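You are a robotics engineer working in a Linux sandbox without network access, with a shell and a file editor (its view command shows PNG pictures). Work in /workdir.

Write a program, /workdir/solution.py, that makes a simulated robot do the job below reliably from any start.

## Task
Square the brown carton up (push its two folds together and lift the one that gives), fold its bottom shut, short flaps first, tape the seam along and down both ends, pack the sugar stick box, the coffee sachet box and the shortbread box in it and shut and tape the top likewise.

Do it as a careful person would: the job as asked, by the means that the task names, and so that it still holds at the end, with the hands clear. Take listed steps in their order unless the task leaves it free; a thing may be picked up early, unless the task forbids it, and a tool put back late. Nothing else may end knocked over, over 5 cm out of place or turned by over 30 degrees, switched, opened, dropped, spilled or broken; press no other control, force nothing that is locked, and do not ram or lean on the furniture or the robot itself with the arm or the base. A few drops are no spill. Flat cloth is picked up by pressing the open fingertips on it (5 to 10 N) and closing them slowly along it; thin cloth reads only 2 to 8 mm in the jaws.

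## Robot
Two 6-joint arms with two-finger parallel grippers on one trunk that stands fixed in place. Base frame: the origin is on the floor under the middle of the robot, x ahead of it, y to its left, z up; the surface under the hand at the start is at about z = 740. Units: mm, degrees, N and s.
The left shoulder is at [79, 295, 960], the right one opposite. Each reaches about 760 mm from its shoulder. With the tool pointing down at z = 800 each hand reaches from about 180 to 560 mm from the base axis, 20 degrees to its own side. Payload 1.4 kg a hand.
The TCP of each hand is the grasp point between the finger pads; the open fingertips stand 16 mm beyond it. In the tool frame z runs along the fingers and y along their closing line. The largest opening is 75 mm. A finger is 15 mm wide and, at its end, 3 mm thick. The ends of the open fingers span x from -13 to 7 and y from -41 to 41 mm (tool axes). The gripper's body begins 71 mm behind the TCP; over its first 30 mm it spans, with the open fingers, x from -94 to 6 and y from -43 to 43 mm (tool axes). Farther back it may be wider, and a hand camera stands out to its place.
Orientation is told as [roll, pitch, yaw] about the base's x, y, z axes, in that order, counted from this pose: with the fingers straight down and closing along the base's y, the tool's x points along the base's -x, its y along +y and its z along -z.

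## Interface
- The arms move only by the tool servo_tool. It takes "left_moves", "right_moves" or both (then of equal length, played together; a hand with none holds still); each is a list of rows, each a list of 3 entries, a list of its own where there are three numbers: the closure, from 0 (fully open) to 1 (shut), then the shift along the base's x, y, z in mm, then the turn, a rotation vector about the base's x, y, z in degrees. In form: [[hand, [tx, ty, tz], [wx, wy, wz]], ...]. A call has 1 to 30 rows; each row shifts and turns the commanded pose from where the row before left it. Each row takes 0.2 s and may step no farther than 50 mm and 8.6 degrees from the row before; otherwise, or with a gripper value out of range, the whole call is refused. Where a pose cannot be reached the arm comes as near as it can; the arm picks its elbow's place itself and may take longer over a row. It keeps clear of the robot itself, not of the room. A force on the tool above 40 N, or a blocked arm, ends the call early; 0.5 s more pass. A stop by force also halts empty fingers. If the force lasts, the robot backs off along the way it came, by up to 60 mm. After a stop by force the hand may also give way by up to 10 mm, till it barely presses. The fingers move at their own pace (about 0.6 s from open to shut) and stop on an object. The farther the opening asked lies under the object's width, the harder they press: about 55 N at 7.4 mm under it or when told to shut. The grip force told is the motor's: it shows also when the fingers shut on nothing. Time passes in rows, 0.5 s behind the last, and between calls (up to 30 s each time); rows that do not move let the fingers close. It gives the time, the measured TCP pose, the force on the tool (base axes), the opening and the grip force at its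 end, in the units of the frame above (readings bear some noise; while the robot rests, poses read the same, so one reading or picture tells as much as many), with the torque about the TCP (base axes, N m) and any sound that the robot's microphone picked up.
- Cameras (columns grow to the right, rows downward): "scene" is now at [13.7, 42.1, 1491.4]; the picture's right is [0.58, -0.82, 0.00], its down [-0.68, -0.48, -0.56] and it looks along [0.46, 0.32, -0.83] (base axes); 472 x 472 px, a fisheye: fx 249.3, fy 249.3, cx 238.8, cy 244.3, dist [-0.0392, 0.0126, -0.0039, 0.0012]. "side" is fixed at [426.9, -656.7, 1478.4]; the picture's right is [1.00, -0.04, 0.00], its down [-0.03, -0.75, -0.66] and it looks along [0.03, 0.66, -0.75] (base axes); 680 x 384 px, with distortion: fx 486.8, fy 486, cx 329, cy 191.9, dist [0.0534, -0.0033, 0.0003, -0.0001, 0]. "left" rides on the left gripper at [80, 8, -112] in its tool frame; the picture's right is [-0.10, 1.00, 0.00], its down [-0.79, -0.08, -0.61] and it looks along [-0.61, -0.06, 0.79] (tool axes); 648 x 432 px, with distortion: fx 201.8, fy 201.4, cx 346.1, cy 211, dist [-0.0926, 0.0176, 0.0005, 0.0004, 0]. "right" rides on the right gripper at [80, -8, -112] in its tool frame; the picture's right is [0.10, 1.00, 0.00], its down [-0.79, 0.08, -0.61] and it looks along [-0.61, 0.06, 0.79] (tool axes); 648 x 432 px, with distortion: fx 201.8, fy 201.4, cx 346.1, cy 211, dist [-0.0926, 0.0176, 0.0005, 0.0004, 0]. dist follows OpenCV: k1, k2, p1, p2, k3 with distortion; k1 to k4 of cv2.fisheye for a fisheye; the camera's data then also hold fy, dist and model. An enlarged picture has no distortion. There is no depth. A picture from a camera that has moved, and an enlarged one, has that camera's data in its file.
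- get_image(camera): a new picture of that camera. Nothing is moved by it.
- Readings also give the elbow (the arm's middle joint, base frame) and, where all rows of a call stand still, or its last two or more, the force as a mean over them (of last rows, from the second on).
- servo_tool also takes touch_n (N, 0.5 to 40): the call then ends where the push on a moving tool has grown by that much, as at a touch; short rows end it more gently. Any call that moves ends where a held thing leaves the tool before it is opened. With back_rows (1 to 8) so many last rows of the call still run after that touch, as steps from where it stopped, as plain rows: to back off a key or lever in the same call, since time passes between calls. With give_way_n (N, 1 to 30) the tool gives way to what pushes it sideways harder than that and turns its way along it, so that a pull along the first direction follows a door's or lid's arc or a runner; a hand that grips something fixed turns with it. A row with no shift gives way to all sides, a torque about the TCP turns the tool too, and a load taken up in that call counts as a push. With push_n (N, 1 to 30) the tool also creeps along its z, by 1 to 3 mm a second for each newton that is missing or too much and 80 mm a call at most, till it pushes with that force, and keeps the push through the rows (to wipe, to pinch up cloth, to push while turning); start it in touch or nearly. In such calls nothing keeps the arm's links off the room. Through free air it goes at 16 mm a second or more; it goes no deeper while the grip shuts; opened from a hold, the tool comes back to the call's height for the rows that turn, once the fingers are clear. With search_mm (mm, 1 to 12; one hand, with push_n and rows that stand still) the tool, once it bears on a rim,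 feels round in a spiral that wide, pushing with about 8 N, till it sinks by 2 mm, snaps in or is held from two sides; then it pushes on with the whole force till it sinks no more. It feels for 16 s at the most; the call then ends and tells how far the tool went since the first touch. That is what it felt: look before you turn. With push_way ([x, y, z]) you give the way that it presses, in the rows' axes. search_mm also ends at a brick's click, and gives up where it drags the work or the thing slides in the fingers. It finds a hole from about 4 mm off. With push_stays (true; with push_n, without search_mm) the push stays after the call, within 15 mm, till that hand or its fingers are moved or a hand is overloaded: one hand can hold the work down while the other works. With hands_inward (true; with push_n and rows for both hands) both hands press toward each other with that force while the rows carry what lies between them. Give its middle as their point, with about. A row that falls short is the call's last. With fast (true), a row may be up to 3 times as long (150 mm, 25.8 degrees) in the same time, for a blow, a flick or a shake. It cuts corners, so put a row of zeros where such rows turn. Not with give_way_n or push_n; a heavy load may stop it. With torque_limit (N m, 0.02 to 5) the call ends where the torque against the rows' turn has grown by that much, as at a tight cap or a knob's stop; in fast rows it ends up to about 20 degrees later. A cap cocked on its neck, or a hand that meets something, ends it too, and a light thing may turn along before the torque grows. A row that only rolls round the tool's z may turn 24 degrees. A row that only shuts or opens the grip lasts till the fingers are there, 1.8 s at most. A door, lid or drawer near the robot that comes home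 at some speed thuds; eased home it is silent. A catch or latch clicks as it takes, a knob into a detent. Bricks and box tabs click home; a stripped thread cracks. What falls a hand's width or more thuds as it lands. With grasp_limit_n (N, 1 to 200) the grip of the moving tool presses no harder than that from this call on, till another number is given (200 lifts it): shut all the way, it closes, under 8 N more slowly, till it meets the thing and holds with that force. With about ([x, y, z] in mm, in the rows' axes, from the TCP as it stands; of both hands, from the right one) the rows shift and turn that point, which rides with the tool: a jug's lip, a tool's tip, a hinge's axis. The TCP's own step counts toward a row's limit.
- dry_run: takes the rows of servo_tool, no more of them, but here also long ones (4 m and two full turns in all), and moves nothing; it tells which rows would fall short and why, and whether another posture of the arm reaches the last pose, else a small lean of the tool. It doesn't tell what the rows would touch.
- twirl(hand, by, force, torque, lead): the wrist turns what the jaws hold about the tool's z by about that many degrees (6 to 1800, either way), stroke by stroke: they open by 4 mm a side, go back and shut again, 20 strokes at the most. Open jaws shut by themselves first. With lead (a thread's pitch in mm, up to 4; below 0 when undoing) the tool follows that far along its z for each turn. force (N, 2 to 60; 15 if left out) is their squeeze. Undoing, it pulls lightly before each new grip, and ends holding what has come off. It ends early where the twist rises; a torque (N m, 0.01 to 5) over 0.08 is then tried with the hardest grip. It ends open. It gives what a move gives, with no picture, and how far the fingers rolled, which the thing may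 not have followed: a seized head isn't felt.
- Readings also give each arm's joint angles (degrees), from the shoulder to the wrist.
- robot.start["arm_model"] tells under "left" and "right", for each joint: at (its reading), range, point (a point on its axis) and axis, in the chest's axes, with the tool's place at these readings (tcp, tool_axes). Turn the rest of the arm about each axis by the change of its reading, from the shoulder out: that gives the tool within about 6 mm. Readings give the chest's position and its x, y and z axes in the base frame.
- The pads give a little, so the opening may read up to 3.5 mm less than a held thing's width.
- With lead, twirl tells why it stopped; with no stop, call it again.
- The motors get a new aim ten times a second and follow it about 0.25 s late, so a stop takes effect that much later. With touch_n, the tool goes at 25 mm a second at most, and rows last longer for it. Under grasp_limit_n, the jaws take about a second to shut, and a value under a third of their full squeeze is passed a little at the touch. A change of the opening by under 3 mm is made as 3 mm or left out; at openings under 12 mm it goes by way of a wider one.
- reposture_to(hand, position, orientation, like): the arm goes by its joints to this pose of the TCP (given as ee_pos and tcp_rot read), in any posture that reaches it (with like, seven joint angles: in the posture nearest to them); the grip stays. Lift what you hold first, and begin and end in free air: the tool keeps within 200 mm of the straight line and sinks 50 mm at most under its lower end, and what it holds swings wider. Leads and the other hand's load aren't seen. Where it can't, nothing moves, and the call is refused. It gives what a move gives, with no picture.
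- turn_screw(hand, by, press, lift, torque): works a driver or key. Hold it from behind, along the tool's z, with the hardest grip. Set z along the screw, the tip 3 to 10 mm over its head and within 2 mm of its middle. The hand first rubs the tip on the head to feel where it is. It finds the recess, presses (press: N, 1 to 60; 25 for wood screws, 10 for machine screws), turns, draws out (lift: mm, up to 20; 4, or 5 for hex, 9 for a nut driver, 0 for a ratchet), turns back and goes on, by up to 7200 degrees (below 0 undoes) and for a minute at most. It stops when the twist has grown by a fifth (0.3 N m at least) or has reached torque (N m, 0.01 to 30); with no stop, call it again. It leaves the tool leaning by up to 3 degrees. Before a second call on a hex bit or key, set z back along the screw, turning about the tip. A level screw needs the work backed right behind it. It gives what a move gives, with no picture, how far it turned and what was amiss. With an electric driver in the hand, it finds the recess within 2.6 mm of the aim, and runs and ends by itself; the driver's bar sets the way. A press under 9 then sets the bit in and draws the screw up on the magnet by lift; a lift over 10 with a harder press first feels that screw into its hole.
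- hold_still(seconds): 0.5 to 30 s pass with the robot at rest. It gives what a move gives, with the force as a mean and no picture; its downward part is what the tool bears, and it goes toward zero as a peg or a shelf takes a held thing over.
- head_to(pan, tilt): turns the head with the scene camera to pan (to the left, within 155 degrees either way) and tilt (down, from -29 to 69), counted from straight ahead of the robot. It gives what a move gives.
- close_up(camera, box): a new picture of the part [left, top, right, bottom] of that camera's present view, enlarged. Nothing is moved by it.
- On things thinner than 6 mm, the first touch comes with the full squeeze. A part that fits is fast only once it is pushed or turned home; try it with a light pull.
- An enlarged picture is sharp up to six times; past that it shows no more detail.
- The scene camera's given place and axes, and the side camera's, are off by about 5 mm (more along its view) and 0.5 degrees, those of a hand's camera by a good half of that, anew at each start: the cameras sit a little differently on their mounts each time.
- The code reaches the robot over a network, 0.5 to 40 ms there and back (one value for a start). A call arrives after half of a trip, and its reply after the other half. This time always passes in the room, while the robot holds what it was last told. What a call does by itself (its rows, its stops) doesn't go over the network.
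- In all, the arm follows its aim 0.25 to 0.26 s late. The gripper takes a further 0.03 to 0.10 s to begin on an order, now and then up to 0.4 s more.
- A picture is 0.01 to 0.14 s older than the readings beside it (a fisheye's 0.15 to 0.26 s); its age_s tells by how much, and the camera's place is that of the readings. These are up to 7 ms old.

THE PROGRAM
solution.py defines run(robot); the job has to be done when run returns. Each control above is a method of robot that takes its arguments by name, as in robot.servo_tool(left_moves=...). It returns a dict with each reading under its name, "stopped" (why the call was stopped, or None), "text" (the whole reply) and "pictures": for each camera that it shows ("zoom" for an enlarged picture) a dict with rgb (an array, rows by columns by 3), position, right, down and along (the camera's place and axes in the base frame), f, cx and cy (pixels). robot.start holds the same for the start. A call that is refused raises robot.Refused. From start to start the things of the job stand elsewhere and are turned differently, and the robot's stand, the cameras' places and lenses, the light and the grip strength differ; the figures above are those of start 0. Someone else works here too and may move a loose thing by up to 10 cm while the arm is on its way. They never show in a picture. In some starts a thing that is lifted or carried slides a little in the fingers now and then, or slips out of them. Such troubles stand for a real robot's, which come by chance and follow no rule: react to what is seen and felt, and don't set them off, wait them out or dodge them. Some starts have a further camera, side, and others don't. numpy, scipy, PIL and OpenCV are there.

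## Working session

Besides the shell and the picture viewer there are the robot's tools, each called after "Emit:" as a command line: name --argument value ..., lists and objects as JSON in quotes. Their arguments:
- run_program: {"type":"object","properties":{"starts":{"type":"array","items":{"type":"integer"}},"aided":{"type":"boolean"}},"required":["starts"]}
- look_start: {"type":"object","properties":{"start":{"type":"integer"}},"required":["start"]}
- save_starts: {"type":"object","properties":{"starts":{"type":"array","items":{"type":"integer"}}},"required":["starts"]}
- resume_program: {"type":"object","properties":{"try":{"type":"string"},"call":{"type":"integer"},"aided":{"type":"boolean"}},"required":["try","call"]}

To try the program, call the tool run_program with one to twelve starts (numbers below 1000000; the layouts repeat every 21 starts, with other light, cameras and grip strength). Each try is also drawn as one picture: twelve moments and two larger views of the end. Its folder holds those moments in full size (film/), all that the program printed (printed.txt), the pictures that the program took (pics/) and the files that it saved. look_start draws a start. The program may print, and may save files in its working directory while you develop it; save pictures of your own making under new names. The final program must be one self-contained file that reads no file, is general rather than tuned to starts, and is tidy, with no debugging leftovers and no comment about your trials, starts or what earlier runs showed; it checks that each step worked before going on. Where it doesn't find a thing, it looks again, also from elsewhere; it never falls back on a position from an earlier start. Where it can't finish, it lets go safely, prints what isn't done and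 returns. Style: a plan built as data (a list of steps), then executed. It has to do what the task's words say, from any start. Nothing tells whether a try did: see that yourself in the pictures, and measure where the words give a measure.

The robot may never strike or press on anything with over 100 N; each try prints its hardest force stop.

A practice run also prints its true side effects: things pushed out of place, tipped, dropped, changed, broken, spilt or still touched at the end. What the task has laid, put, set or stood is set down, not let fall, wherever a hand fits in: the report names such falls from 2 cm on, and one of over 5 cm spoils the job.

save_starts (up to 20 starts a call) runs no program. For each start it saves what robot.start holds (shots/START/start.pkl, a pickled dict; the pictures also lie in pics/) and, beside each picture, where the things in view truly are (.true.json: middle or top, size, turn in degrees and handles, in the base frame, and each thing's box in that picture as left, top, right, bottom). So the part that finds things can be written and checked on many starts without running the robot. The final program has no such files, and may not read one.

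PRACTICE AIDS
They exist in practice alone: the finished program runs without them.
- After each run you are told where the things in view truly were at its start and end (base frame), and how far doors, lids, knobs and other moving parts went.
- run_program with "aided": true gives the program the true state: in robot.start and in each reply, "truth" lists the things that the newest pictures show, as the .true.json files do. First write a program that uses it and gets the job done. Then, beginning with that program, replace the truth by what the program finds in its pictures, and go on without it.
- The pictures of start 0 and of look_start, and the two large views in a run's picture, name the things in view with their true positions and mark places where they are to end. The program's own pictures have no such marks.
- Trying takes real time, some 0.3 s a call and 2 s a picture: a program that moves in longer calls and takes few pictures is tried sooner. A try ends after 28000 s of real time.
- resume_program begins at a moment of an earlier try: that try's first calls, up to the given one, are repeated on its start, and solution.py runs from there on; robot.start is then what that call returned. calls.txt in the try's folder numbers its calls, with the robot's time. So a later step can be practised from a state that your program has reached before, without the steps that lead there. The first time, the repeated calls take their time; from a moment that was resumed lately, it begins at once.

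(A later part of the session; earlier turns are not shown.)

```bash
cd /workdir; ls; wc -l src/*; cat build.py
```

```text
__pycache__
bot.py
build.py
dev.py
dry.py
dry2.py
fitk.py
geo.py
gun.py
kin.py
lab.py
last.sh
lib0.py
looks.py
mont.py
overview.py
pics
pm.py
pr.sh
raw.pkl
runs
s2.py
shots
solution.py
src
srch.py
st.py
start0
stn.py
v
vis.py
  280 src/a_geom.py
  237 src/b_arms.py
   46 src/c_things.py
  295 src/d_eyes.py
  171 src/dev_hook.py
  818 src/e_job.py
   19 src/f_run.py
 1866 total
import sys
parts=['a_geom','b_arms','c_things','d_eyes','e_job']
def source(extra=()):
    import os
    return ''.join(open(f'/workdir/src/{p}.py').read() for p in parts+list(extra) if os.path.exists(f'/workdir/src/{p}.py'))
if __name__=='__main__':
    # build.py final | build.py dev [k=v ...]
    if sys.argv[1]=='final': s=source(['f_run'])
    else: s=source(['f_run'])+'\n\nOPT='+repr(dict(a.split('=',1) for a in sys.argv[2:]))+'\n'+open('/workdir/src/dev_hook.py').read()
    open('/workdir/solution.py','w').write(s)
    for a in sys.argv[2:]:
        if a.startswith('exp='): open('/workdir/solution.py','a').write('\n'+open(a[4:]).read())
```

```bash
cd /workdir; cat src/a_geom.py src/b_arms.py
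```

```text
"""Square a flat carton up, tape its bottom, pack three boxes in it and tape its top."""
import re
from collections import Counter
from collections.abc import Callable
from contextlib import suppress
from dataclasses import dataclass, field, replace
from functools import cache, cached_property, partial

import cv2
import numpy as np
from scipy.optimize import least_squares, minimize
from scipy.spatial.transform import Rotation

X, Y, Z = np.eye(3)
TABLE = 740.0


class Trouble(Exception):
    """A step did not go as planned."""


class Slipped(Trouble):
    """A held thing left the fingers."""


# ---------------------------------------------------------------- geometry

def cos_sin(degrees):
    return np.cos(np.radians(degrees)), np.sin(np.radians(degrees))


def unit(v):
    return np.asarray(v, float) / np.linalg.norm(v)


def rot(axis, degrees):
    return cv2.Rodrigues(unit(axis) * np.radians(degrees))[0]


def turn_between(start, end):
    """Rotation vector in degrees that takes one orientation to another."""
    return Rotation.from_matrix(end @ start.T).as_rotvec(degrees=True)


def turned(vector):
    return cv2.Rodrigues(np.radians(np.asarray(vector, float)))[0]


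def heading(v):
    return np.degrees(np.arctan2(v[1], v[0]))


def toward(degrees):
    return np.array([*cos_sin(degrees), 0.0])


def wrapped(degrees, period=360):
    return (degrees + period / 2) % period - period / 2


def lookup(x, table):
    """Interpolate the further columns of a table at x in its first column."""
    table = np.array(table, float)
    return [np.interp(x, table[:, 0], column) for column in table.T[1:]]


@cache
def lattice(count):
    return np.stack(np.meshgrid(*[np.linspace(-.5, .5, count)] * 3), -1).reshape(-1, 3)


@dataclass
class Box:
    centre: np.ndarray
    axes: np.ndarray
    size: np.ndarray

    def distance(self, points):
        d = abs((points - self.centre) @ self.axes) - np.asarray(self.size) / 2
        return np.linalg.norm(np.maximum(d, 0), axis=-1) + np.minimum(d.max(-1), 0)

    def points(self, count=2):
        return self.centre + (lattice(count) * self.size) @ self.axes.T


# ---------------------------------------------------------------- the carton

LENGTH, WIDTH, BOARD, FLAP = 240.0, 170.0, 3.5, 86.0
LONG_HINGE, SHORT_HINGE = 51.0, 47.0
SIDES = ('left', 'right', 'front', 'back')


@dataclass
class Flap:
    hinge: np.ndarray
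    up: np.ndarray
    inward: np.ndarray

    def along(self, angle):
        c, s = cos_sin(angle)
        return self.up * c + self.inward * s

    def outward(self, angle):
        c, s = cos_sin(angle)
        return self.up * s - self.inward * c


@dataclass
class Carton:
    """The carton as the robot faces it: a runs to the right, n from front to back, t to the end worked on."""
    x: float
    y: float
    yaw: float
    tip: float = 0.0
    corner: float = 90.0
    floored: bool = False
    flaps: dict = field(default_factory=lambda: dict.fromkeys(SIDES, 0.0))

    @property
    def a(self):
        return toward(self.yaw)

    @cached_property
    def axes(self):
        return rot(self.a, self.tip) @ rot(Z, self.yaw)

    @property
    def n(self):
        return self.axes[:, 1]

    @property
    def t(self):
        return self.axes[:, 2]

    @property
    def foot(self):
        """How far the carton reaches from its middle toward its other end."""
        return LONG_HINGE + (BOARD / 2 if self.floored else FLAP)

    @cached_property
    def centre(self):
        c, s = cos_sin(self.tip)
        half = WIDTH / 2 * cos_sin(self.corner)[1] + BOARD
        return np.array([self.x, self.y, TABLE + self.foot * abs(c) + half * abs(s)])

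    def standing_at(self, point):
        return replace(self, x=point[0], y=point[1])

    def between(self, other, share):
        """This carton, some share of the way to the place of another."""
        return replace(self, **{key: getattr(self, key) * (1 - share) + getattr(other, key) * share for key in ('x', 'y', 'yaw', 'tip')})

    def at(self, u=0.0, n=0.0, t=0.0):
        return self.centre + self.axes @ [u, n, t]

    def on_top(self, u=0.0, n=0.0, above=0.0):
        return self.at(u, n, LONG_HINGE + BOARD / 2 + above)

    def tumbled(self):
        """The other ways in which the carton may have come to rest."""
        if self.corner < 30:
            return []
        if not any(self.flaps.values()):
            return [replace(self, tip=90 - self.tip)]
        taped_bottom = not self.floored and self.flaps['back'] == 90
        return [Carton(self.x, self.y, self.yaw, 90, floored=True)] * taped_bottom

    def flap(self, side, end=1):
        a, n, t = self.axes.T
        c, s = cos_sin(self.corner)
        across, sign = a * c + n * s, 1 if side in ('right', 'back') else -1
        if side in ('left', 'right'):
            hinge, inward = sign * LENGTH / 2 * a + end * SHORT_HINGE * t, sign * (n * c - a * s)
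        else:
            hinge, inward = sign * WIDTH / 2 * across + end * LONG_HINGE * t, -sign * n
        return Flap(self.centre + hinge - inward * BOARD / 2, end * t, inward)

    def tape(self):
        """The corners of the strips of tape that the head camera can see."""
        def strip(start, end):
            return np.array([self.at(u, n, t) for u, t in (start, end) for n in (-24, 24)])

        wall, top = -LENGTH / 2 - BOARD, LONG_HINGE + BOARD / 2
        strips = [strip((wall, -top), (wall, 60 - top))] * self.floored
        return strips + [strip((wall, top), (wall, top - 60)), strip((wall, top), (-wall, top))] * (self.flaps['back'] == 90)

    def panels(self):
        boxes = []
        for side in SIDES:
            span, half = (WIDTH, SHORT_HINGE) if side in ('left', 'right') else (LENGTH, LONG_HINGE)
            top = self.flap(side)
            hinge = np.cross(top.up, top.inward)
            parts = [(top, 0, -2 * half, span), (top, self.flaps[side], FLAP, span - 6),
                     (self.flap(side, -1), 90 * self.floored, FLAP, span - 6)]
            for flap, angle, reach, breadth in parts:
                along, out = flap.along(angle), flap.outward(angle)
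                boxes.append(Box(flap.hinge + along * reach / 2, np.array([hinge, along, out]).T,
                                 np.array([breadth, abs(reach), BOARD])))
        return boxes


# ---------------------------------------------------------------- the hands

DOWN = np.diag([-1.0, 1.0, -1.0])
TIP = np.array([0.0, 0.0, 16.0])
OPEN, PARTED, HALF, SHUT = 0.0, 0.33, 0.5, 1.0
JAWS = 75.0


@dataclass
class Pose:
    """Where a hand is to be, how far shut, and the force and torque it is to exert there."""
    p: np.ndarray
    R: np.ndarray
    grip: float = SHUT
    wrench: np.ndarray = field(default_factory=lambda: np.zeros(6))

    def shifted(self, by):
        return replace(self, p=self.p + by)

    def backed(self, by):
        return self.shifted(-by * self.R[:, 2])

    def gripping(self, grip):
        return replace(self, grip=grip)

    def pushing(self, force, at=TIP):
        return replace(self, wrench=self.wrench + np.r_[force, np.cross(self.R @ at / 1000, force)])

    def relaxed(self):
        return replace(self, wrench=np.zeros(6))


def pointing(z, x):
    z = unit(z)
    x = unit(x - z * (x @ z))
    return np.c_[x, np.cross(z, x), z]


def tilted(direction, tilt, roll=0.0):
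    """Fingers tilted from straight down toward a heading, then rolled about themselves."""
    return rot(Z, direction) @ rot(Y, -tilt) @ DOWN @ rot(Z, roll)


def placed(point, R, spot=TIP, grip=SHUT):
    """The pose that has a spot of the hand at a point."""
    return Pose(point - R @ spot, R, grip)


def finger_outline(lengths):
    share = (16 - np.array(lengths, float)) / 81
    return np.array([[x, y, 16 - 81 * k] for k in share for x in (-8 - 86 * k, 7 - k) for y in (-3 - 6 * k, 3 + 6 * k)])


FINGERS = finger_outline(np.linspace(16, -40, 29))
FINGERTIP = finger_outline([16, 10])


def touching(point, direction, R):
    """Shut fingertips just touching a surface at a point, coming along a direction."""
    pose = placed(point, R, np.array([0, 0, 13.0]))
    return pose.shifted(-direction * ((pose.p + FINGERTIP @ R.T - point) @ direction).max())


def pinching(flap, angle, offset, slant, radius=62):
    """Jaws astride a flap, offset along its hinge and slanted along it (a vector as long as the angle)."""
    c, s = cos_sin(np.linalg.norm(slant))
    along, way = flap.along(angle), unit(slant)
    return Pose(flap.hinge + radius * along + offset, pointing(way * s - along * c, -way * c - along * s))


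def pressing(flap, angle, radius, offset, R, force=0.0, gap=0.0, grip=SHUT):
    """Fingers on the outside of a flap; the force is that which it would take near the flap's rim."""
    along, out = flap.along(angle), flap.outward(angle)
    pose = placed(flap.hinge + radius * along + offset, R, TIP, grip)
    outline = FINGERS + np.sign(FINGERS) * Y * JAWS * (1 - grip) / 2
    points = pose.p + outline @ R.T - flap.hinge
    heights = np.where(points @ along < FLAP, points @ out, np.inf)
    first = heights.argmin()
    return pose.shifted(out * (1 + gap - heights[first])).pushing(-out * force * 72 / (points[first] @ along), outline[first])


# ---------------------------------------------------------------- the arms

JOINT_LOW = np.array([-148, -88, 14, -88, 2, -118.0])
JOINT_HIGH = np.array([173, 118, 175, 88, 178, 118.0])
JOINT_STIFFNESS = np.array([80, 80, 80, 15, 12, 10.0])
UPPER_ARM, FOREARM, WRIST_LINK = 264.0, np.array([245.0, 0.0, 60.0]), 74.0
WRIST_TO_TCP = np.array([44.0, 0.0, 166.3])
FLANGE = np.array([[0, 0, 1.0], [0, 1, 0], [-1, 0, 0]])
SHELF = Box(np.array([0, 0, 835.0]), np.eye(3), np.array([310, 1000, 44]))
TABLE_TOP = Box(np.array([700, 0, TABLE - 50]), np.eye(3), np.array([1040, 3000, 100]))


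class Arm:
    """Kinematics, softness and bulk of one arm, and what it was last told."""

    def __init__(self, side):
        self.side, self.sign = side, -1 if side == 'left' else 1
        self.base = np.array([60, -300.0 * self.sign, 960])
        self.pose = self.aim = None
        self.unload()

    def unload(self):
        self.load, self.weight, self.mass_centre = np.zeros((0, 4)), 0.0, np.zeros(3)

    def chain(self, q):
        """The TCP's place and axes, and each joint's place and axis."""
        R = rot(Z, self.sign * q[0])
        places, axes = [self.base, self.base + R @ [20, 0, 0]], [self.sign * Z] + [R[:, 1]] * 3
        for angle, link in ((q[1], UPPER_ARM * Z), (q[2] - 90, FOREARM), (q[3], WRIST_LINK * X)):
            R = R @ rot(Y, angle)
            places.append(places[-1] + R @ link)
        axes.append(-self.sign * R[:, 2])
        R = R @ rot(Z, -self.sign * (q[4] - 90))
        axes.append(self.sign * R[:, 0])
        R = R @ rot(X, self.sign * q[5]) @ FLANGE
        return places[-1] + R @ WRIST_TO_TCP, R, np.array(places + places[-1:]), np.array(axes)

    def joints(self, pose):
        """Joint angles for a pose; beyond reach, the elbow's angle falls below its range."""
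        wrist = pose.p - pose.R @ WRIST_TO_TCP - self.base
        swing = heading(wrist)
        M = rot(Z, -swing) @ pose.R @ FLANGE.T
        pitch = wrapped(np.degrees(np.arctan2(-M[2, 0], M[0, 0])) - 60) + 60
        c, s = cos_sin(pitch)
        out, up = np.hypot(*wrist[:2]) - 20 - WRIST_LINK * c, wrist[2] + WRIST_LINK * s
        fore, span = np.linalg.norm(FOREARM), np.hypot(out, up)
        bend = np.arccos(np.clip((span ** 2 - UPPER_ARM ** 2 - fore ** 2) / (2 * UPPER_ARM * fore), -1, 1))
        lift = np.degrees(np.arctan2(out, up) - np.arctan2(fore * np.sin(bend), UPPER_ARM + fore * np.cos(bend)))
        elbow = np.degrees(bend + np.arctan2(FOREARM[2], FOREARM[0])) - max(0.0, span - UPPER_ARM - fore)
        return np.array([self.sign * swing, lift, elbow, pitch + 90 - lift - elbow,
                         90 - self.sign * np.degrees(np.arcsin(np.clip(M[1, 0], -1, 1))),
                         self.sign * np.degrees(np.arctan2(-M[1, 2], M[1, 1]))])

    def margin(self, pose):
        """Degrees left to the nearest joint limit."""
        q = self.joints(pose)
        return np.minimum(q - JOINT_LOW, JOINT_HIGH - q).min()

    def command(self, pose):
        """The aim beyond a pose that makes the soft joints exert the pose's wrench there."""
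        q = self.joints(pose)
        if self.margin(pose) < 0:
            raise Trouble(f'the {self.side} hand cannot reach {pose.p.round()}')
        _, _, places, axes = self.chain(q)
        torque = (axes * (pose.wrench[3:] + np.cross((pose.p - places) / 1000, pose.wrench[:3]))).sum(1)
        q = np.clip(q + np.degrees(torque / JOINT_STIFFNESS), JOINT_LOW + 1, JOINT_HIGH - 1)
        return Pose(*self.chain(q)[:2], pose.grip)

    def firmly(self, pose, direction, most=22.0, stretch=88.0):
        """A pose that pushes as hard as the arm can without counting as blocked."""
        give = np.linalg.norm(self.command(pose.pushing(10 * direction)).p - pose.p) / 10
        return pose.pushing(direction * min(most, stretch / give))

    def bearing(self, pose):
        return pose.pushing(self.weight * Z, self.mass_centre)

    def eased(self, pose, spot=np.zeros(3), spare=8.0):
        """The pose, tilted outward about a spot of the hand as far as it takes to reach it."""
        axis = np.cross(pose.p - self.base, Z)
        options = [placed(pose.p + pose.R @ spot, rot(axis, tilt) @ pose.R, spot, pose.grip) for tilt in range(0, 60, 2)]
        return next((option for option in options if self.margin(option) > spare), pose)

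    def balls(self, q, grip):
        """Balls (x, y, z, radius) that cover the hand, its load and the arm."""
        p, R, places, _ = self.chain(q)
        half = JAWS * (1 - grip) / 2
        finger = [(0, 1, 9, 8), (-8, 3, -8, 13), (-4, 4, -33, 12), (-35, 6, -33, 19), (-4, 4, -58, 12),
                  (-45, 5, -58, 21), (-80, 3, -60, 13)]
        hand = [(x, side * (half + y), z, r) for x, y, z, r in finger for side in (-1, 1)]
        hand += [(x, y, -86, 20) for x in (-78, -44, -10) for y in (-27, 0, 27)]
        hand += [(-44, 0, -130, 33), (88, -8 * self.sign, -122, 21), (35, 0, -130, 14)]
        hand = np.r_[np.array(hand, float), self.load]
        elbow, bend, wrist = places[2:5]
        links = [(*wrist, 45), (*bend, 45)] + [(*(bend + (elbow - bend) * k), 42) for k in (.25, .5, .75, 1)]
        return np.r_[np.c_[p + hand[:, :3] @ R.T, hand[:, 3]], links]

    def clearance(self, path, grip, boxes, others):
        """Least gap between the arm at each of some joint angles and boxes or other balls."""
        balls = np.array([self.balls(q, grip) for q in path])
        centres, radii = balls[..., :3], balls[..., 3]
        offset = centres - self.base
        column = np.hypot(np.maximum(np.hypot(offset[..., 0], offset[..., 1]) - 62, 0), np.maximum(offset[..., 2] - 30, 0))
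        gaps = [column] + [box.distance(centres) for box in [SHELF, TABLE_TOP, *boxes]]
        gaps.append((np.linalg.norm(centres[:, :, None] - others[:, :3], axis=-1) - others[:, 3]).min(-1) - 25)
        return (np.min(gaps, 0) - radii).min(1)


def joint_line(start, end, step=4.0):
    return np.linspace(start, end, int(abs((end - start) * [2, 2, 1.5, 1, 1, .7]).max() / step) + 2)


def find_route(start, end, clear):
    """Joint angles from start to end, by a few random detours if the direct way is not clear."""
    if clear(start, end):
        return [start, end]
    random = np.random.default_rng(0)
    trees = [[[start]], [[end]]]
    for attempt in range(600):
        grown, other = trees[attempt % 2], trees[1 - attempt % 2]
        branch = grown[random.integers(len(grown)) if attempt % 4 > 1 else 0]
        aim = other[0][0] if random.random() < .5 else branch[-1]
        via = branch[-1] + (aim - branch[-1]) * random.random() + random.normal(size=6) * random.uniform(4, 25)
        via = np.clip(via, JOINT_LOW + 8, JOINT_HIGH - 8)
        if not clear(branch[-1], via):
            continue
        grown.append(branch + [via])
        for meeting in sorted(other, key=lambda b: np.linalg.norm(b[-1] - via))[:2]:
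            if clear(via, meeting[-1]):
                route = (grown[-1] + meeting[::-1])[::1 if attempt % 2 == 0 else -1]
                for i in range(len(route) - 2, 0, -1):
                    if clear(route[i - 1], route[i + 1]):
                        del route[i]
                return route
    return None


class Body:
    """Moves the two arms and keeps the latest readings."""

    def __init__(self, robot):
        self.robot, self.reading, self.sounds = robot, robot.start, ''
        self.left, self.right = self.arms = Arm('left'), Arm('right')
        for arm in self.arms:
            self.resync(arm, 1 - self.opening(arm) / JAWS)

    def call(self, name, **arguments):
        try:
            reply = getattr(self.robot, name)(**arguments)
        except self.robot.Refused as refusal:
            raise Trouble(f'{name} was refused ({refusal})') from None
        if 'left_ee_pos' in reply:
            self.reading = reply
        self.sounds += ''.join(line for line in reply['text'].split('\n') if 'heard' in line)
        return reply

    def opening(self, arm):
        return self.reading[arm.side + '_grip_width']

    def measured(self, arm):
        R = Rotation.from_euler('xyz', self.reading[arm.side + '_tcp_rot'], degrees=True).as_matrix() @ DOWN
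        return Pose(np.array(self.reading[arm.side + '_ee_pos'], float), R, 1 - self.opening(arm) / JAWS)

    def balls(self):
        hands = {arm: self.measured(arm) for arm in self.arms}
        return np.concatenate([arm.balls(arm.joints(hand), hand.grip) for arm, hand in hands.items()])

    def resync(self, arm, grip):
        arm.pose = arm.aim = self.measured(arm).gripping(float(np.clip(grip, 0, 1)))

    def wait(self, seconds):
        self.call('hold_still', seconds=seconds)

    def play(self, paths, step, turn, options):
        """Play the lists of poses in paths together; gives why it ended early, if it did, and at which pose."""
        rows, aims, stage = {arm: [] for arm in paths}, {arm: [arm.aim] for arm in paths}, []
        for i in range(max(map(len, paths.values()))):
            goals = {arm: arm.command(path[min(i, len(path) - 1)]) for arm, path in paths.items()}
            steps = {arm: (goal.p - aims[arm][-1].p, turn_between(aims[arm][-1].R, goal.R)) for arm, goal in goals.items()}
            count = int(max(max(np.linalg.norm(d) / step, np.linalg.norm(w) / turn) for d, w in steps.values())) + 1
            stage += [i] * count
            for arm, (d, w) in steps.items():
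                for _ in range(count):
                    rows[arm].append([float(goals[arm].grip), (d / count).tolist(), (w / count).tolist()])
                    aims[arm].append(Pose(aims[arm][-1].p + d / count, turned(w / count) @ aims[arm][-1].R, goals[arm].grip))
        for first in range(0, len(stage), 30):
            reply = self.call('servo_tool', **{arm.side + '_moves': rows[arm][first:first + 30] for arm in paths}, **options)
            row = re.search(r'row (\d+)', reply['stopped'] or '')
            last = min(first + (int(row[1]) if row else 30), len(stage))
            for arm in paths:
                arm.aim = aims[arm][last]
            if reply['stopped'] or 'out of reach' in reply['text']:
                for arm in self.arms if reply['stopped'] else paths:
                    self.resync(arm, arm.aim.grip)
                return reply['stopped'] or 'a pose was out of reach', stage[last - 1]
        for arm, path in paths.items():
            arm.pose = path[-1]
        return None, None

    def move(self, paths, step=20.0, turn=7.0, **options):
        """Lead arms through their lists of poses. A stop relaxes both arms, so an idle one takes up its push again."""
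        idle = {arm: [arm.pose] for arm in self.arms if arm not in paths and arm.pose.wrench.any()}
        reason, stage = self.play(paths, step, turn, options)
        if reason and idle:
            self.play(idle, 20, 7, {})
        if reason and 'force' in reason:
            reason, _ = self.play({arm: path[min(stage, len(path) - 1):] for arm, path in paths.items()}, step * .6, turn, options)
        if reason:
            raise (Slipped if 'left the tool' in reason else Trouble)(reason)

    def go(self, arm, *path, **options):
        self.move({arm: path}, **options)

    def route(self, arm, goal, boxes):
        """Poses that take an arm to a goal clear of the boxes and of the other arm."""
        other = self.arms[arm is self.left]
        others = np.r_[other.balls(other.joints(other.aim), other.aim.grip), other.balls(other.joints(other.pose), other.aim.grip)]
        start, end = arm.joints(arm.pose), arm.joints(goal)
        if arm.margin(goal) < 0:
            raise Trouble(f'the {arm.side} hand cannot reach {goal.p.round()}')
        grip = min(arm.pose.grip, goal.grip)
        at_start, at_end = arm.clearance([start, end], grip, boxes, others)

        def clear(a, b):
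            line = joint_line(a, b)
            need = np.minimum(at_start - 2 + abs(line - start).max(1) / 2, at_end - 2 + abs(line - end).max(1) / 2)
            return (arm.clearance(line, grip, boxes, others) > np.minimum(need, 22)).all()

        corners = find_route(start, end, clear)
        if corners is None:
            raise Trouble(f'no clear way for the {arm.side} hand')
        poses = [Pose(*arm.chain(q)[:2], goal.grip) for a, b in zip(corners, corners[1:]) for q in joint_line(a, b, 7)[1:]]
        return [arm.bearing(pose) for pose in poses]

    def travel(self, arm, goal, boxes):
        self.go(arm, *self.route(arm, goal, boxes), step=35, turn=8.4)
```

```bash
cd /workdir; cat src/c_things.py src/d_eyes.py src/f_run.py
```

```text
# ---------------------------------------------------------------- the goods and the tape gun

GOODS = {'sugar stick box': (125, 52, 36), 'coffee sachet box': (115, 54, 40), 'shortbread box': (135, 50, 34)}
GOODS_WEIGHT = 2.2
GUN_SIZE = np.array([307, 125, 58.0])
GUN_GRIP, GUN_ROLL, GUN_ROLLER, GUN_MASS = np.array([[-45, -19, 0], [37, 9.5, 0], [141.5, -50.5, 0], [30, 0, -3]])
GUN_WEIGHT, ROLLER_RADIUS = 4.0, 12.0
GUN_BALLS = np.array([(37 + 26 * c, 9.5 + 26 * s, 0, 32) for c, s in map(cos_sin, range(0, 360, 60))]
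                     + [(u, -19, 0, 17) for u in (-138, -108, -78)] + [(130, -40, 0, 28), (100, -30, 0, 30)])
FROM_BEHIND = rot(Y, -40) @ DOWN
FROM_AHEAD = rot(Y, -15) @ pointing(-Z, X)


def on_table(x, y, yaw, size):
    return Box(np.array([x, y, TABLE + size[2] / 2]), rot(Z, yaw), np.array(size, float))


def place_of(box):
    return [*box.centre[:2], heading(box.axes[:, 0])]


def gun_outline(centre, axes):
    """The roll, the tape from it round the roller, and the handle."""
    def drum(u, v, radius):
        return np.array([[u + radius * c, v + radius * s, w] for c, s in map(cos_sin, range(0, 360, 18)) for w in (-24, 28)])

    handle = Box(np.array([-88, -19, 0]), np.eye(3), np.array([130, 20, 28]))
    return [centre + part @ axes.T for part in (drum(*GUN_ROLL[:2], 53), np.r_[drum(*GUN_ROLLER[:2], 12), drum(48, -42, 1)], handle.points())]


def gun_grasp(gun, hold):
    return Pose(gun.centre + gun.axes @ GUN_GRIP, gun.axes @ hold)


def in_hand(points, hold):
    """Points of the gun in the axes of the hand that holds it."""
    return (points - GUN_GRIP) @ hold


def hanging(draw, lean):
    """The gun's axes, roller down, with its handle leaning toward the way it is drawn."""
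    c, s = cos_sin(lean)
    u, v = -Z * c - draw * s, Z * s - draw * c
    return np.c_[u, v, np.cross(u, v)]


# ---------------------------------------------------------------- seeing

# log(red / green) and log(green / blue) of each material, less those of the table's wood
COLOURS = {'wood': (0, 0), 'card': (.08, .09), 'grey': (-.12, -.23), 'blue': (-.5, -.62), 'green': (-.55, .13),
           'red': (.65, -.13), 'orange': (.27, .52)}
GOODS_COLOURS = dict(zip(GOODS, ('blue', 'red', 'green')))
WHOLE_TABLE = on_table(530, -70, 0, (620, 1250, 10))
GOODS_SIDE = on_table(520, 150, 0, (660, 900, 60))
SHELF_EDGES = (-76.0, 164.0), 432.0, 857.0


def climb(score, start, steps, rounds=200):
    """The parameters near a start at which a score is highest, and that score."""
    simplex = np.asarray(start, float) + np.r_[np.zeros((1, len(steps))), np.diag(steps)]
    best = minimize(lambda p: -score(p), start, method='Nelder-Mead',
                    options=dict(initial_simplex=simplex, xatol=.25, fatol=np.inf, maxfev=rounds))
    return best.x, -best.fun


@dataclass
class Room:
    front: float
    left: float
    fixtures: list


class View:
    """An enlarged picture of the head camera, and the material that each of its pixels shows."""

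    def __init__(self, picture, mount, wood=None, balls=()):
        self.given = picture['position'], np.c_[picture['right'], picture['down'], picture['along']]
        self.middle, self.focal = np.array([picture['cx'], picture['cy']]), picture['f']
        red, green, blue = cv2.split(np.log(cv2.GaussianBlur(picture['rgb'].astype(np.float32), (0, 0), 1.1) + 3))
        self.light, self.tone = green, np.dstack([red - green, green - blue])
        self.wood, self.balls = wood, balls
        self.remount(mount)

    def remount(self, mount):
        """Allow for the camera's shift and turn on its mount."""
        position, axes = self.given
        self.position, self.axes = position + axes @ mount[:3], axes @ turned(mount[3:])

    def pixels(self, points):
        local = (points - self.position) @ self.axes
        return self.middle + self.focal * local[..., :2] / local[..., 2:]

    def at_height(self, pixels, z):
        rays = np.insert((pixels - self.middle) / self.focal, 2, 1, -1) @ self.axes.T
        return self.position + rays * (z - self.position[2]) / rays[..., 2:]

    def sample(self, image, points):
        return cv2.remap(image.astype(np.float32), self.pixels(points).astype(np.float32), None, cv2.INTER_LINEAR)

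    def cover(self, solids):
        """The pixels that convex solids, each given by its corners, take up."""
        mask = np.zeros(self.light.shape, np.uint8)
        for solid in solids:
            cv2.fillConvexPoly(mask, cv2.convexHull((self.pixels(solid) * 16).astype(np.int32)), 1, shift=4)
        return mask

    @cached_property
    def material(self):
        return np.argmin([((self.tone - self.wood[:2] - colour) ** 2).sum(2) for colour in COLOURS.values()], 0)

    def shows(self, *materials):
        return np.isin(self.material, [list(COLOURS).index(name) for name in materials])

    def dark(self):
        return self.shows('grey', 'wood') & (self.light < self.wood[2] - .55)

    @cached_property
    def hidden(self):
        """The pixels that show the robot's arms."""
        near = np.zeros(self.light.shape, np.uint8)
        for ball in self.balls:
            depth = (ball[:3] - self.position) @ self.axes[:, 2]
            if depth > 100:
                cv2.circle(near, self.pixels(ball[:3]).astype(int), int(1.25 * (ball[3] + 12) * self.focal / depth), 1, -1)
        return cv2.dilate(near & (self.shows('grey') | self.dark()), np.ones((5, 5))) > 0

    def cardness(self):
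        """From -1 on wood to 1 on card, which is a little redder for its yellowness."""
        redness = np.clip((self.tone - self.wood[:2]) @ [1, -.45] / .019 - 1, -1, 1)
        redness = np.where(self.light < self.wood[2] - .6, np.maximum(redness, 0), redness)
        return np.select([self.hidden, self.shows('wood', 'card'), self.shows('grey')], [0, redness, -1], 0)

    def colouring(self, *materials):
        """1 on these materials and the print on them, 0 on grey and on the arms, and -1 elsewhere."""
        colour = np.array(COLOURS[materials[0]])
        faint = self.shows('wood', 'card', 'orange') & ((self.tone - self.wood[:2]) @ colour > .3 * colour @ colour)
        mask = cv2.morphologyEx(np.uint8(self.shows(*materials) | faint), cv2.MORPH_CLOSE, np.ones((7, 7)))
        return np.select([mask > 0, self.shows('grey') | self.hidden], [1.0, 0], -1)

    def total(self, evidence, solids):
        mask = self.cover(solids)
        return cv2.mean(evidence, mask)[0] * cv2.countNonZero(mask)

    def patches(self, mask, z, most=3):
        """The middles and headings, at a height, of the largest patches of a mask that lie over the table."""
        mask = cv2.morphologyEx(mask.astype(np.uint8), cv2.MORPH_CLOSE, np.ones((3, 3)))
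        outlines = cv2.findContours(cv2.morphologyEx(mask, cv2.MORPH_OPEN, np.ones((5, 5))), cv2.RETR_EXTERNAL, cv2.CHAIN_APPROX_NONE)[0]
        found = []
        for outline in sorted(outlines, key=cv2.contourArea, reverse=True):
            middle, sides, angle = cv2.minAreaRect(self.at_height(outline[:, 0], z)[:, :2].astype(np.float32))
            if WHOLE_TABLE.distance(np.array([*middle, TABLE])) < 60:
                found.append([*middle, angle + 90 * (sides[0] < sides[1])])
        return found[:most]

    def fit(self, evidence, outline, starts, steps, guess=None):
        """The parameters at which an outline covers the most evidence, and that evidence; None if it is too little.

        A guess stands as long as the picture shows nothing against it."""
        def score(parameters):
            return self.total(evidence, outline(parameters))

        tries = [climb(score, start, 2 * np.array(steps), 20 * len(steps)) for start in starts + [guess] if start is not None]
        if not tries:
            return None, 0
        best, total = climb(score, max(tries, key=lambda found: found[1])[0], steps)
        area = self.cover(outline(best)).sum()
        if total > .15 * area:
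            return best, total
        if guess is not None and self.total(1.0 * self.hidden, outline(guess)) > .5 * area and score(guess) > -.05 * area:
            return guess, 0
        return None, 0


class Eyes:
    """Finds things by laying their outlines over the head camera's pictures."""

    def __init__(self, body):
        self.body, self.mount = body, np.zeros(6)
        self.wide = self.wood = None

    def face(self, pan):
        self.body.call('head_to', pan=pan, tilt=52)
        self.wide = self.body.call('get_image', camera='scene')['pictures']['scene']

    def look(self, points):
        """An enlarged picture that takes in some points."""
        wide = self.wide
        local = (points - wide['position']) @ np.c_[wide['right'], wide['down'], wide['along']]
        flat = local[:, :2] / local[:, 2:]
        corners = (flat.min(0) + flat.max(0)) / 2 + np.array([[-1], [1]]) * max(np.ptp(flat, axis=0).max() / 2, .17)
        off = np.linalg.norm(corners, axis=1, keepdims=True)
        box = np.clip([wide['cx'], wide['cy']] + wide['f'] * corners * np.arctan(off) / off, 0, len(wide['rgb']) - 1)
        picture = self.body.call('close_up', camera='scene', box=box.astype(int).ravel().tolist())['pictures']['zoom']
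        return View(picture, self.mount, self.wood, self.body.balls())

    def learn_wood(self):
        """Take the table's colour, which all other colours are told against."""
        patch = on_table(500, 200, 0, (260, 460, 1)).points()
        view = self.look(patch)
        inside = view.cover([patch]) > 0
        self.wood = np.r_[np.median(view.tone[inside], 0), np.median(view.light[inside])]

    def calibrate(self):
        """Find how the camera sits on its mount from the edges of the robot's own shelf."""
        (rear, front), half, top = SHELF_EDGES
        sightings = []
        for side in (-1, 1):
            view = self.look(np.array([[x, y * side, top] for x in (rear - 30, front + 30) for y in (80, half + 30)]))
            lengthwise, crosswise = np.outer(np.arange(90, half - 25, 6), side * Y), np.outer(np.arange(rear + 20, front - 15, 3), X)
            for outward, reach, places in ((X, front, lengthwise), (-X, -rear, lengthwise), (side * Y, half, crosswise)):
                lines = places[:, None] + top * Z + (reach + np.arange(-34, 34, .5))[:, None] * outward
                rise = cv2.GaussianBlur(np.gradient(view.sample(view.light + 2 * view.tone[..., 1], lines), axis=1), (5, 3), 0)
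                rise = cv2.GaussianBlur(rise, (0, 1), 3)
                peaks = (rise > .022) & (rise == cv2.dilate(rise, np.ones((1, 9))))
                rows, at = np.arange(len(lines)), peaks.argmax(1)
                plain = at > 10
                sightings.append((view, outward, reach, view.pixels(lines[rows, at][plain])))

        def misfit(mount):
            errors = [mount / [5, 5, 8, .5, .5, .5]]
            for view, outward, reach, pixels in sightings:
                view.remount(mount)
                errors.append((view.at_height(pixels, top) @ outward - reach) / 2)
            return np.concatenate(errors)

        rough = least_squares(misfit, self.mount, loss='soft_l1').x
        self.mount = least_squares(misfit, rough, loss='cauchy', f_scale=.5).x

    def room(self):
        """The table's front and left edges, and the leaflet that stands on it."""
        view = self.look(on_table(560, 50, 0, (760, 1200, 10)).points())

        def extent(start, way, along):
            grid = start + np.arange(0, 300, 4)[:, None, None] * way + along[None]
            wooden = view.shows('wood', 'card') & (view.light > self.wood[2] - .3)
            return start + 4 * way * np.argmax(np.r_[view.sample(wooden, grid).mean(1) < .3, True])

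        front = extent(np.array([420, 0, TABLE]), -X, np.outer(np.arange(-400, 400, 10), Y))[0]
        left = extent(np.array([front, 330, TABLE]), Y, np.outer(np.arange(40, 300, 5), X))[1]
        paper = view.shows('grey') & (view.light > self.wood[2] - .1) & ~view.hidden
        xs, ys = np.arange(560, 900, 10), np.arange(-550, 400, 10)
        white = view.sample(paper, np.stack(np.broadcast_arrays(xs[:, None], ys[None], TABLE), -1)) > .5
        hits = np.argwhere(cv2.morphologyEx(white.astype(np.uint8), cv2.MORPH_OPEN, np.ones((1, 3))))
        if not len(hits):
            return Room(front, left, [])
        hits = hits[hits[:, 0] < hits[0, 0] + 12]
        near, low, high = xs[hits[0, 0]], ys[hits[:, 1].min()], ys[hits[:, 1].max()]
        return Room(front, left, [on_table(near + 70, (low + high) / 2, 0, (150, high - low + 20, 210))])

    def carton(self, guess, anywhere):
        """The carton, which is flat if there is no guess. An open one may have been tipped over or stood up."""
        view = self.look((WHOLE_TABLE if anywhere else on_table(guess.x, guess.y, 0, (480, 480, 180))).points())
        evidence, tape, found = view.cardness(), 1.0 * view.shows('orange'), []
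        kinds = [guess, *guess.tumbled()] if guess else [Carton(0, 0, -90, 90, 2)]
        for kind in kinds:
            in_sight = not kind.tip or not view.total(1.0 * view.hidden, [panel.points() for panel in kind.panels()])
            names = ['x', 'y', 'yaw'] + ['corner'] * (kind.corner > 30 and not kind.floored and not kind.flaps['front'] and in_sight)

            def posed(parameters):
                return replace(kind, **dict(zip(names, map(float, parameters))))

            patches = view.patches(evidence > 0, kind.centre[2], 1)
            if kind.corner < 30:
                starts = [[x, y, wrapped(yaw + 90, 180) - 90] for x, y, yaw in patches]
            else:
                starts = [[x, y, kind.yaw + turn, 90][:len(names)] for x, y, _ in patches for turn in (0, -35, 35)]
            best, total = view.fit(evidence, lambda p: [panel.points() for panel in posed(p).panels()], starts,
                                   (6, 6, 3, 4)[:len(names)], [getattr(kind, name) for name in names] if kind is guess else None)
            if best is not None:
                found.append((total + 10 * view.total(tape, posed(best).tape()), posed(best)))
        return max(found, key=lambda option: option[0])[1] if found else None

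    def bare_seam(self, carton):
        """How much of the seam, along the top and down the left end, shows no tape."""
        view = self.look(on_table(carton.x, carton.y, carton.yaw, (LENGTH + 40, WIDTH + 40, 2 * (carton.centre[2] - TABLE) + 50)).points())
        orange = view.tone @ unit(np.subtract(COLOURS['orange'], COLOURS['card']))
        spots = [(u, 0) for u in range(-110, 111, 10)] + [(-LENGTH / 2 - BOARD, -down) for down in range(10, 51, 10)]

        def tint(offsets):
            return np.median(view.sample(orange, np.array([[carton.on_top(u, n, t) for n in offsets] for u, t in spots])), 1)

        print('   tint', (100 * (tint(range(-10, 11, 2)) - tint((-60, -55, -50, 50, 55, 60)))).round())
        return 10 * int((tint(range(-10, 11, 2)) < tint((-60, -55, -50, 50, 55, 60)) + .15).sum())

    def goods(self, guesses, anywhere):
        """The named boxes, lying on the table, if all of them are found."""
        view = self.look(GOODS_SIDE.points() if anywhere else
                         np.concatenate([on_table(*box.centre[:2], 0, (340, 340, 40)).points() for box in guesses.values()]))
        goods, side = {}, view.cover([GOODS_SIDE.points()])
        for name, guess in guesses.items():
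            evidence, size = view.colouring(GOODS_COLOURS[name]) * side, GOODS[name]
            best, _ = view.fit(evidence, lambda p: [on_table(*p, size).points()], view.patches(evidence > 0, TABLE + size[2] / 2),
                               (3, 3, 4), guess and place_of(guess))
            if best is None:
                return None
            goods[name] = on_table(*best, size)
        return goods

    def gun(self, guess, anywhere):
        """The gun, lying on the table."""
        view = self.look((WHOLE_TABLE if anywhere else on_table(*guess.centre[:2], 0, (440, 440, 50))).points())
        evidence = view.colouring('red', 'orange')

        def outline(parameters):
            gun = on_table(*parameters, GUN_SIZE)
            return gun_outline(gun.centre, gun.axes)

        starts = [[*(np.array([x, y, 0]) - rot(Z, yaw) @ GUN_ROLL)[:2], yaw]
                  for x, y, _ in view.patches(view.shows('orange'), TABLE + GUN_SIZE[2] / 2) for yaw in range(-180, 180, 20)]
        starts.sort(key=lambda start: -view.total(evidence, outline(start)))
        best, _ = view.fit(evidence, outline, starts[:3], (4, 4, 4), guess and place_of(guess))
        return None if best is None else on_table(*best, GUN_SIZE)

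    def roller(self, hand, point, axes, height):
        """The place of the held gun's roller, known to be at a height, and the gun's axes."""
        view = self.look(np.array([point - 80 * Z, hand.p + 50 * Z]))
        stroke = np.zeros((201, 201), np.uint8)
        half = np.subtract(*view.pixels(np.array([point, point + 40 * Z]))).astype(int)
        cv2.line(stroke, 100 - half, 100 + half, 1)
        # closing along the gun bridges the gleam on the tape
        framed = np.pad(view.colouring('red', 'orange'), 100, constant_values=-1)
        evidence = cv2.morphologyEx(framed, cv2.MORPH_CLOSE, stroke)[100:-100, 100:-100]

        def posed(p):
            return np.array([p[0], p[1], height]), turned(p[2:]) @ axes

        def outline(p):
            place, turned_axes = posed(p)
            return gun_outline(place - turned_axes @ GUN_ROLLER, turned_axes)

        def score(p):
            place, turned_axes = posed(p)
            stray = (place + turned_axes @ (GUN_GRIP - GUN_ROLLER) - hand.p) @ turned_axes / [10, 4, 8]
            return view.total(evidence, outline(p)) - 40 * (stray @ stray + ((p[2:] / [5, 5, 2]) ** 2).sum())

        best = np.r_[point[:2], 0, 0, 0]
        for step in (8, 4, 2):
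            best, total = climb(score, best, step * np.array([1, 1, .4, .4, .4]), 300)
        return posed(best) if total > .25 * view.cover(outline(best)).sum() else None
TRIES = 4


def run(robot):
    job, steps, troubles = Job(robot), list(PLAN), Counter()
    while steps:
        step = steps[0]
        try:
            step.action(job)
            del steps[0]
        except Trouble as trouble:
            print(f'Could not {step.name}: {trouble}.')
            job.let_go()
            troubles[step] += 1
            if troubles[step] == TRIES:
                print('Not done:', ', '.join(step.name for step in dict.fromkeys(steps)) + '.')
                return
            steps[:0] = step.lead_up
    print('The carton is packed and taped.')
```

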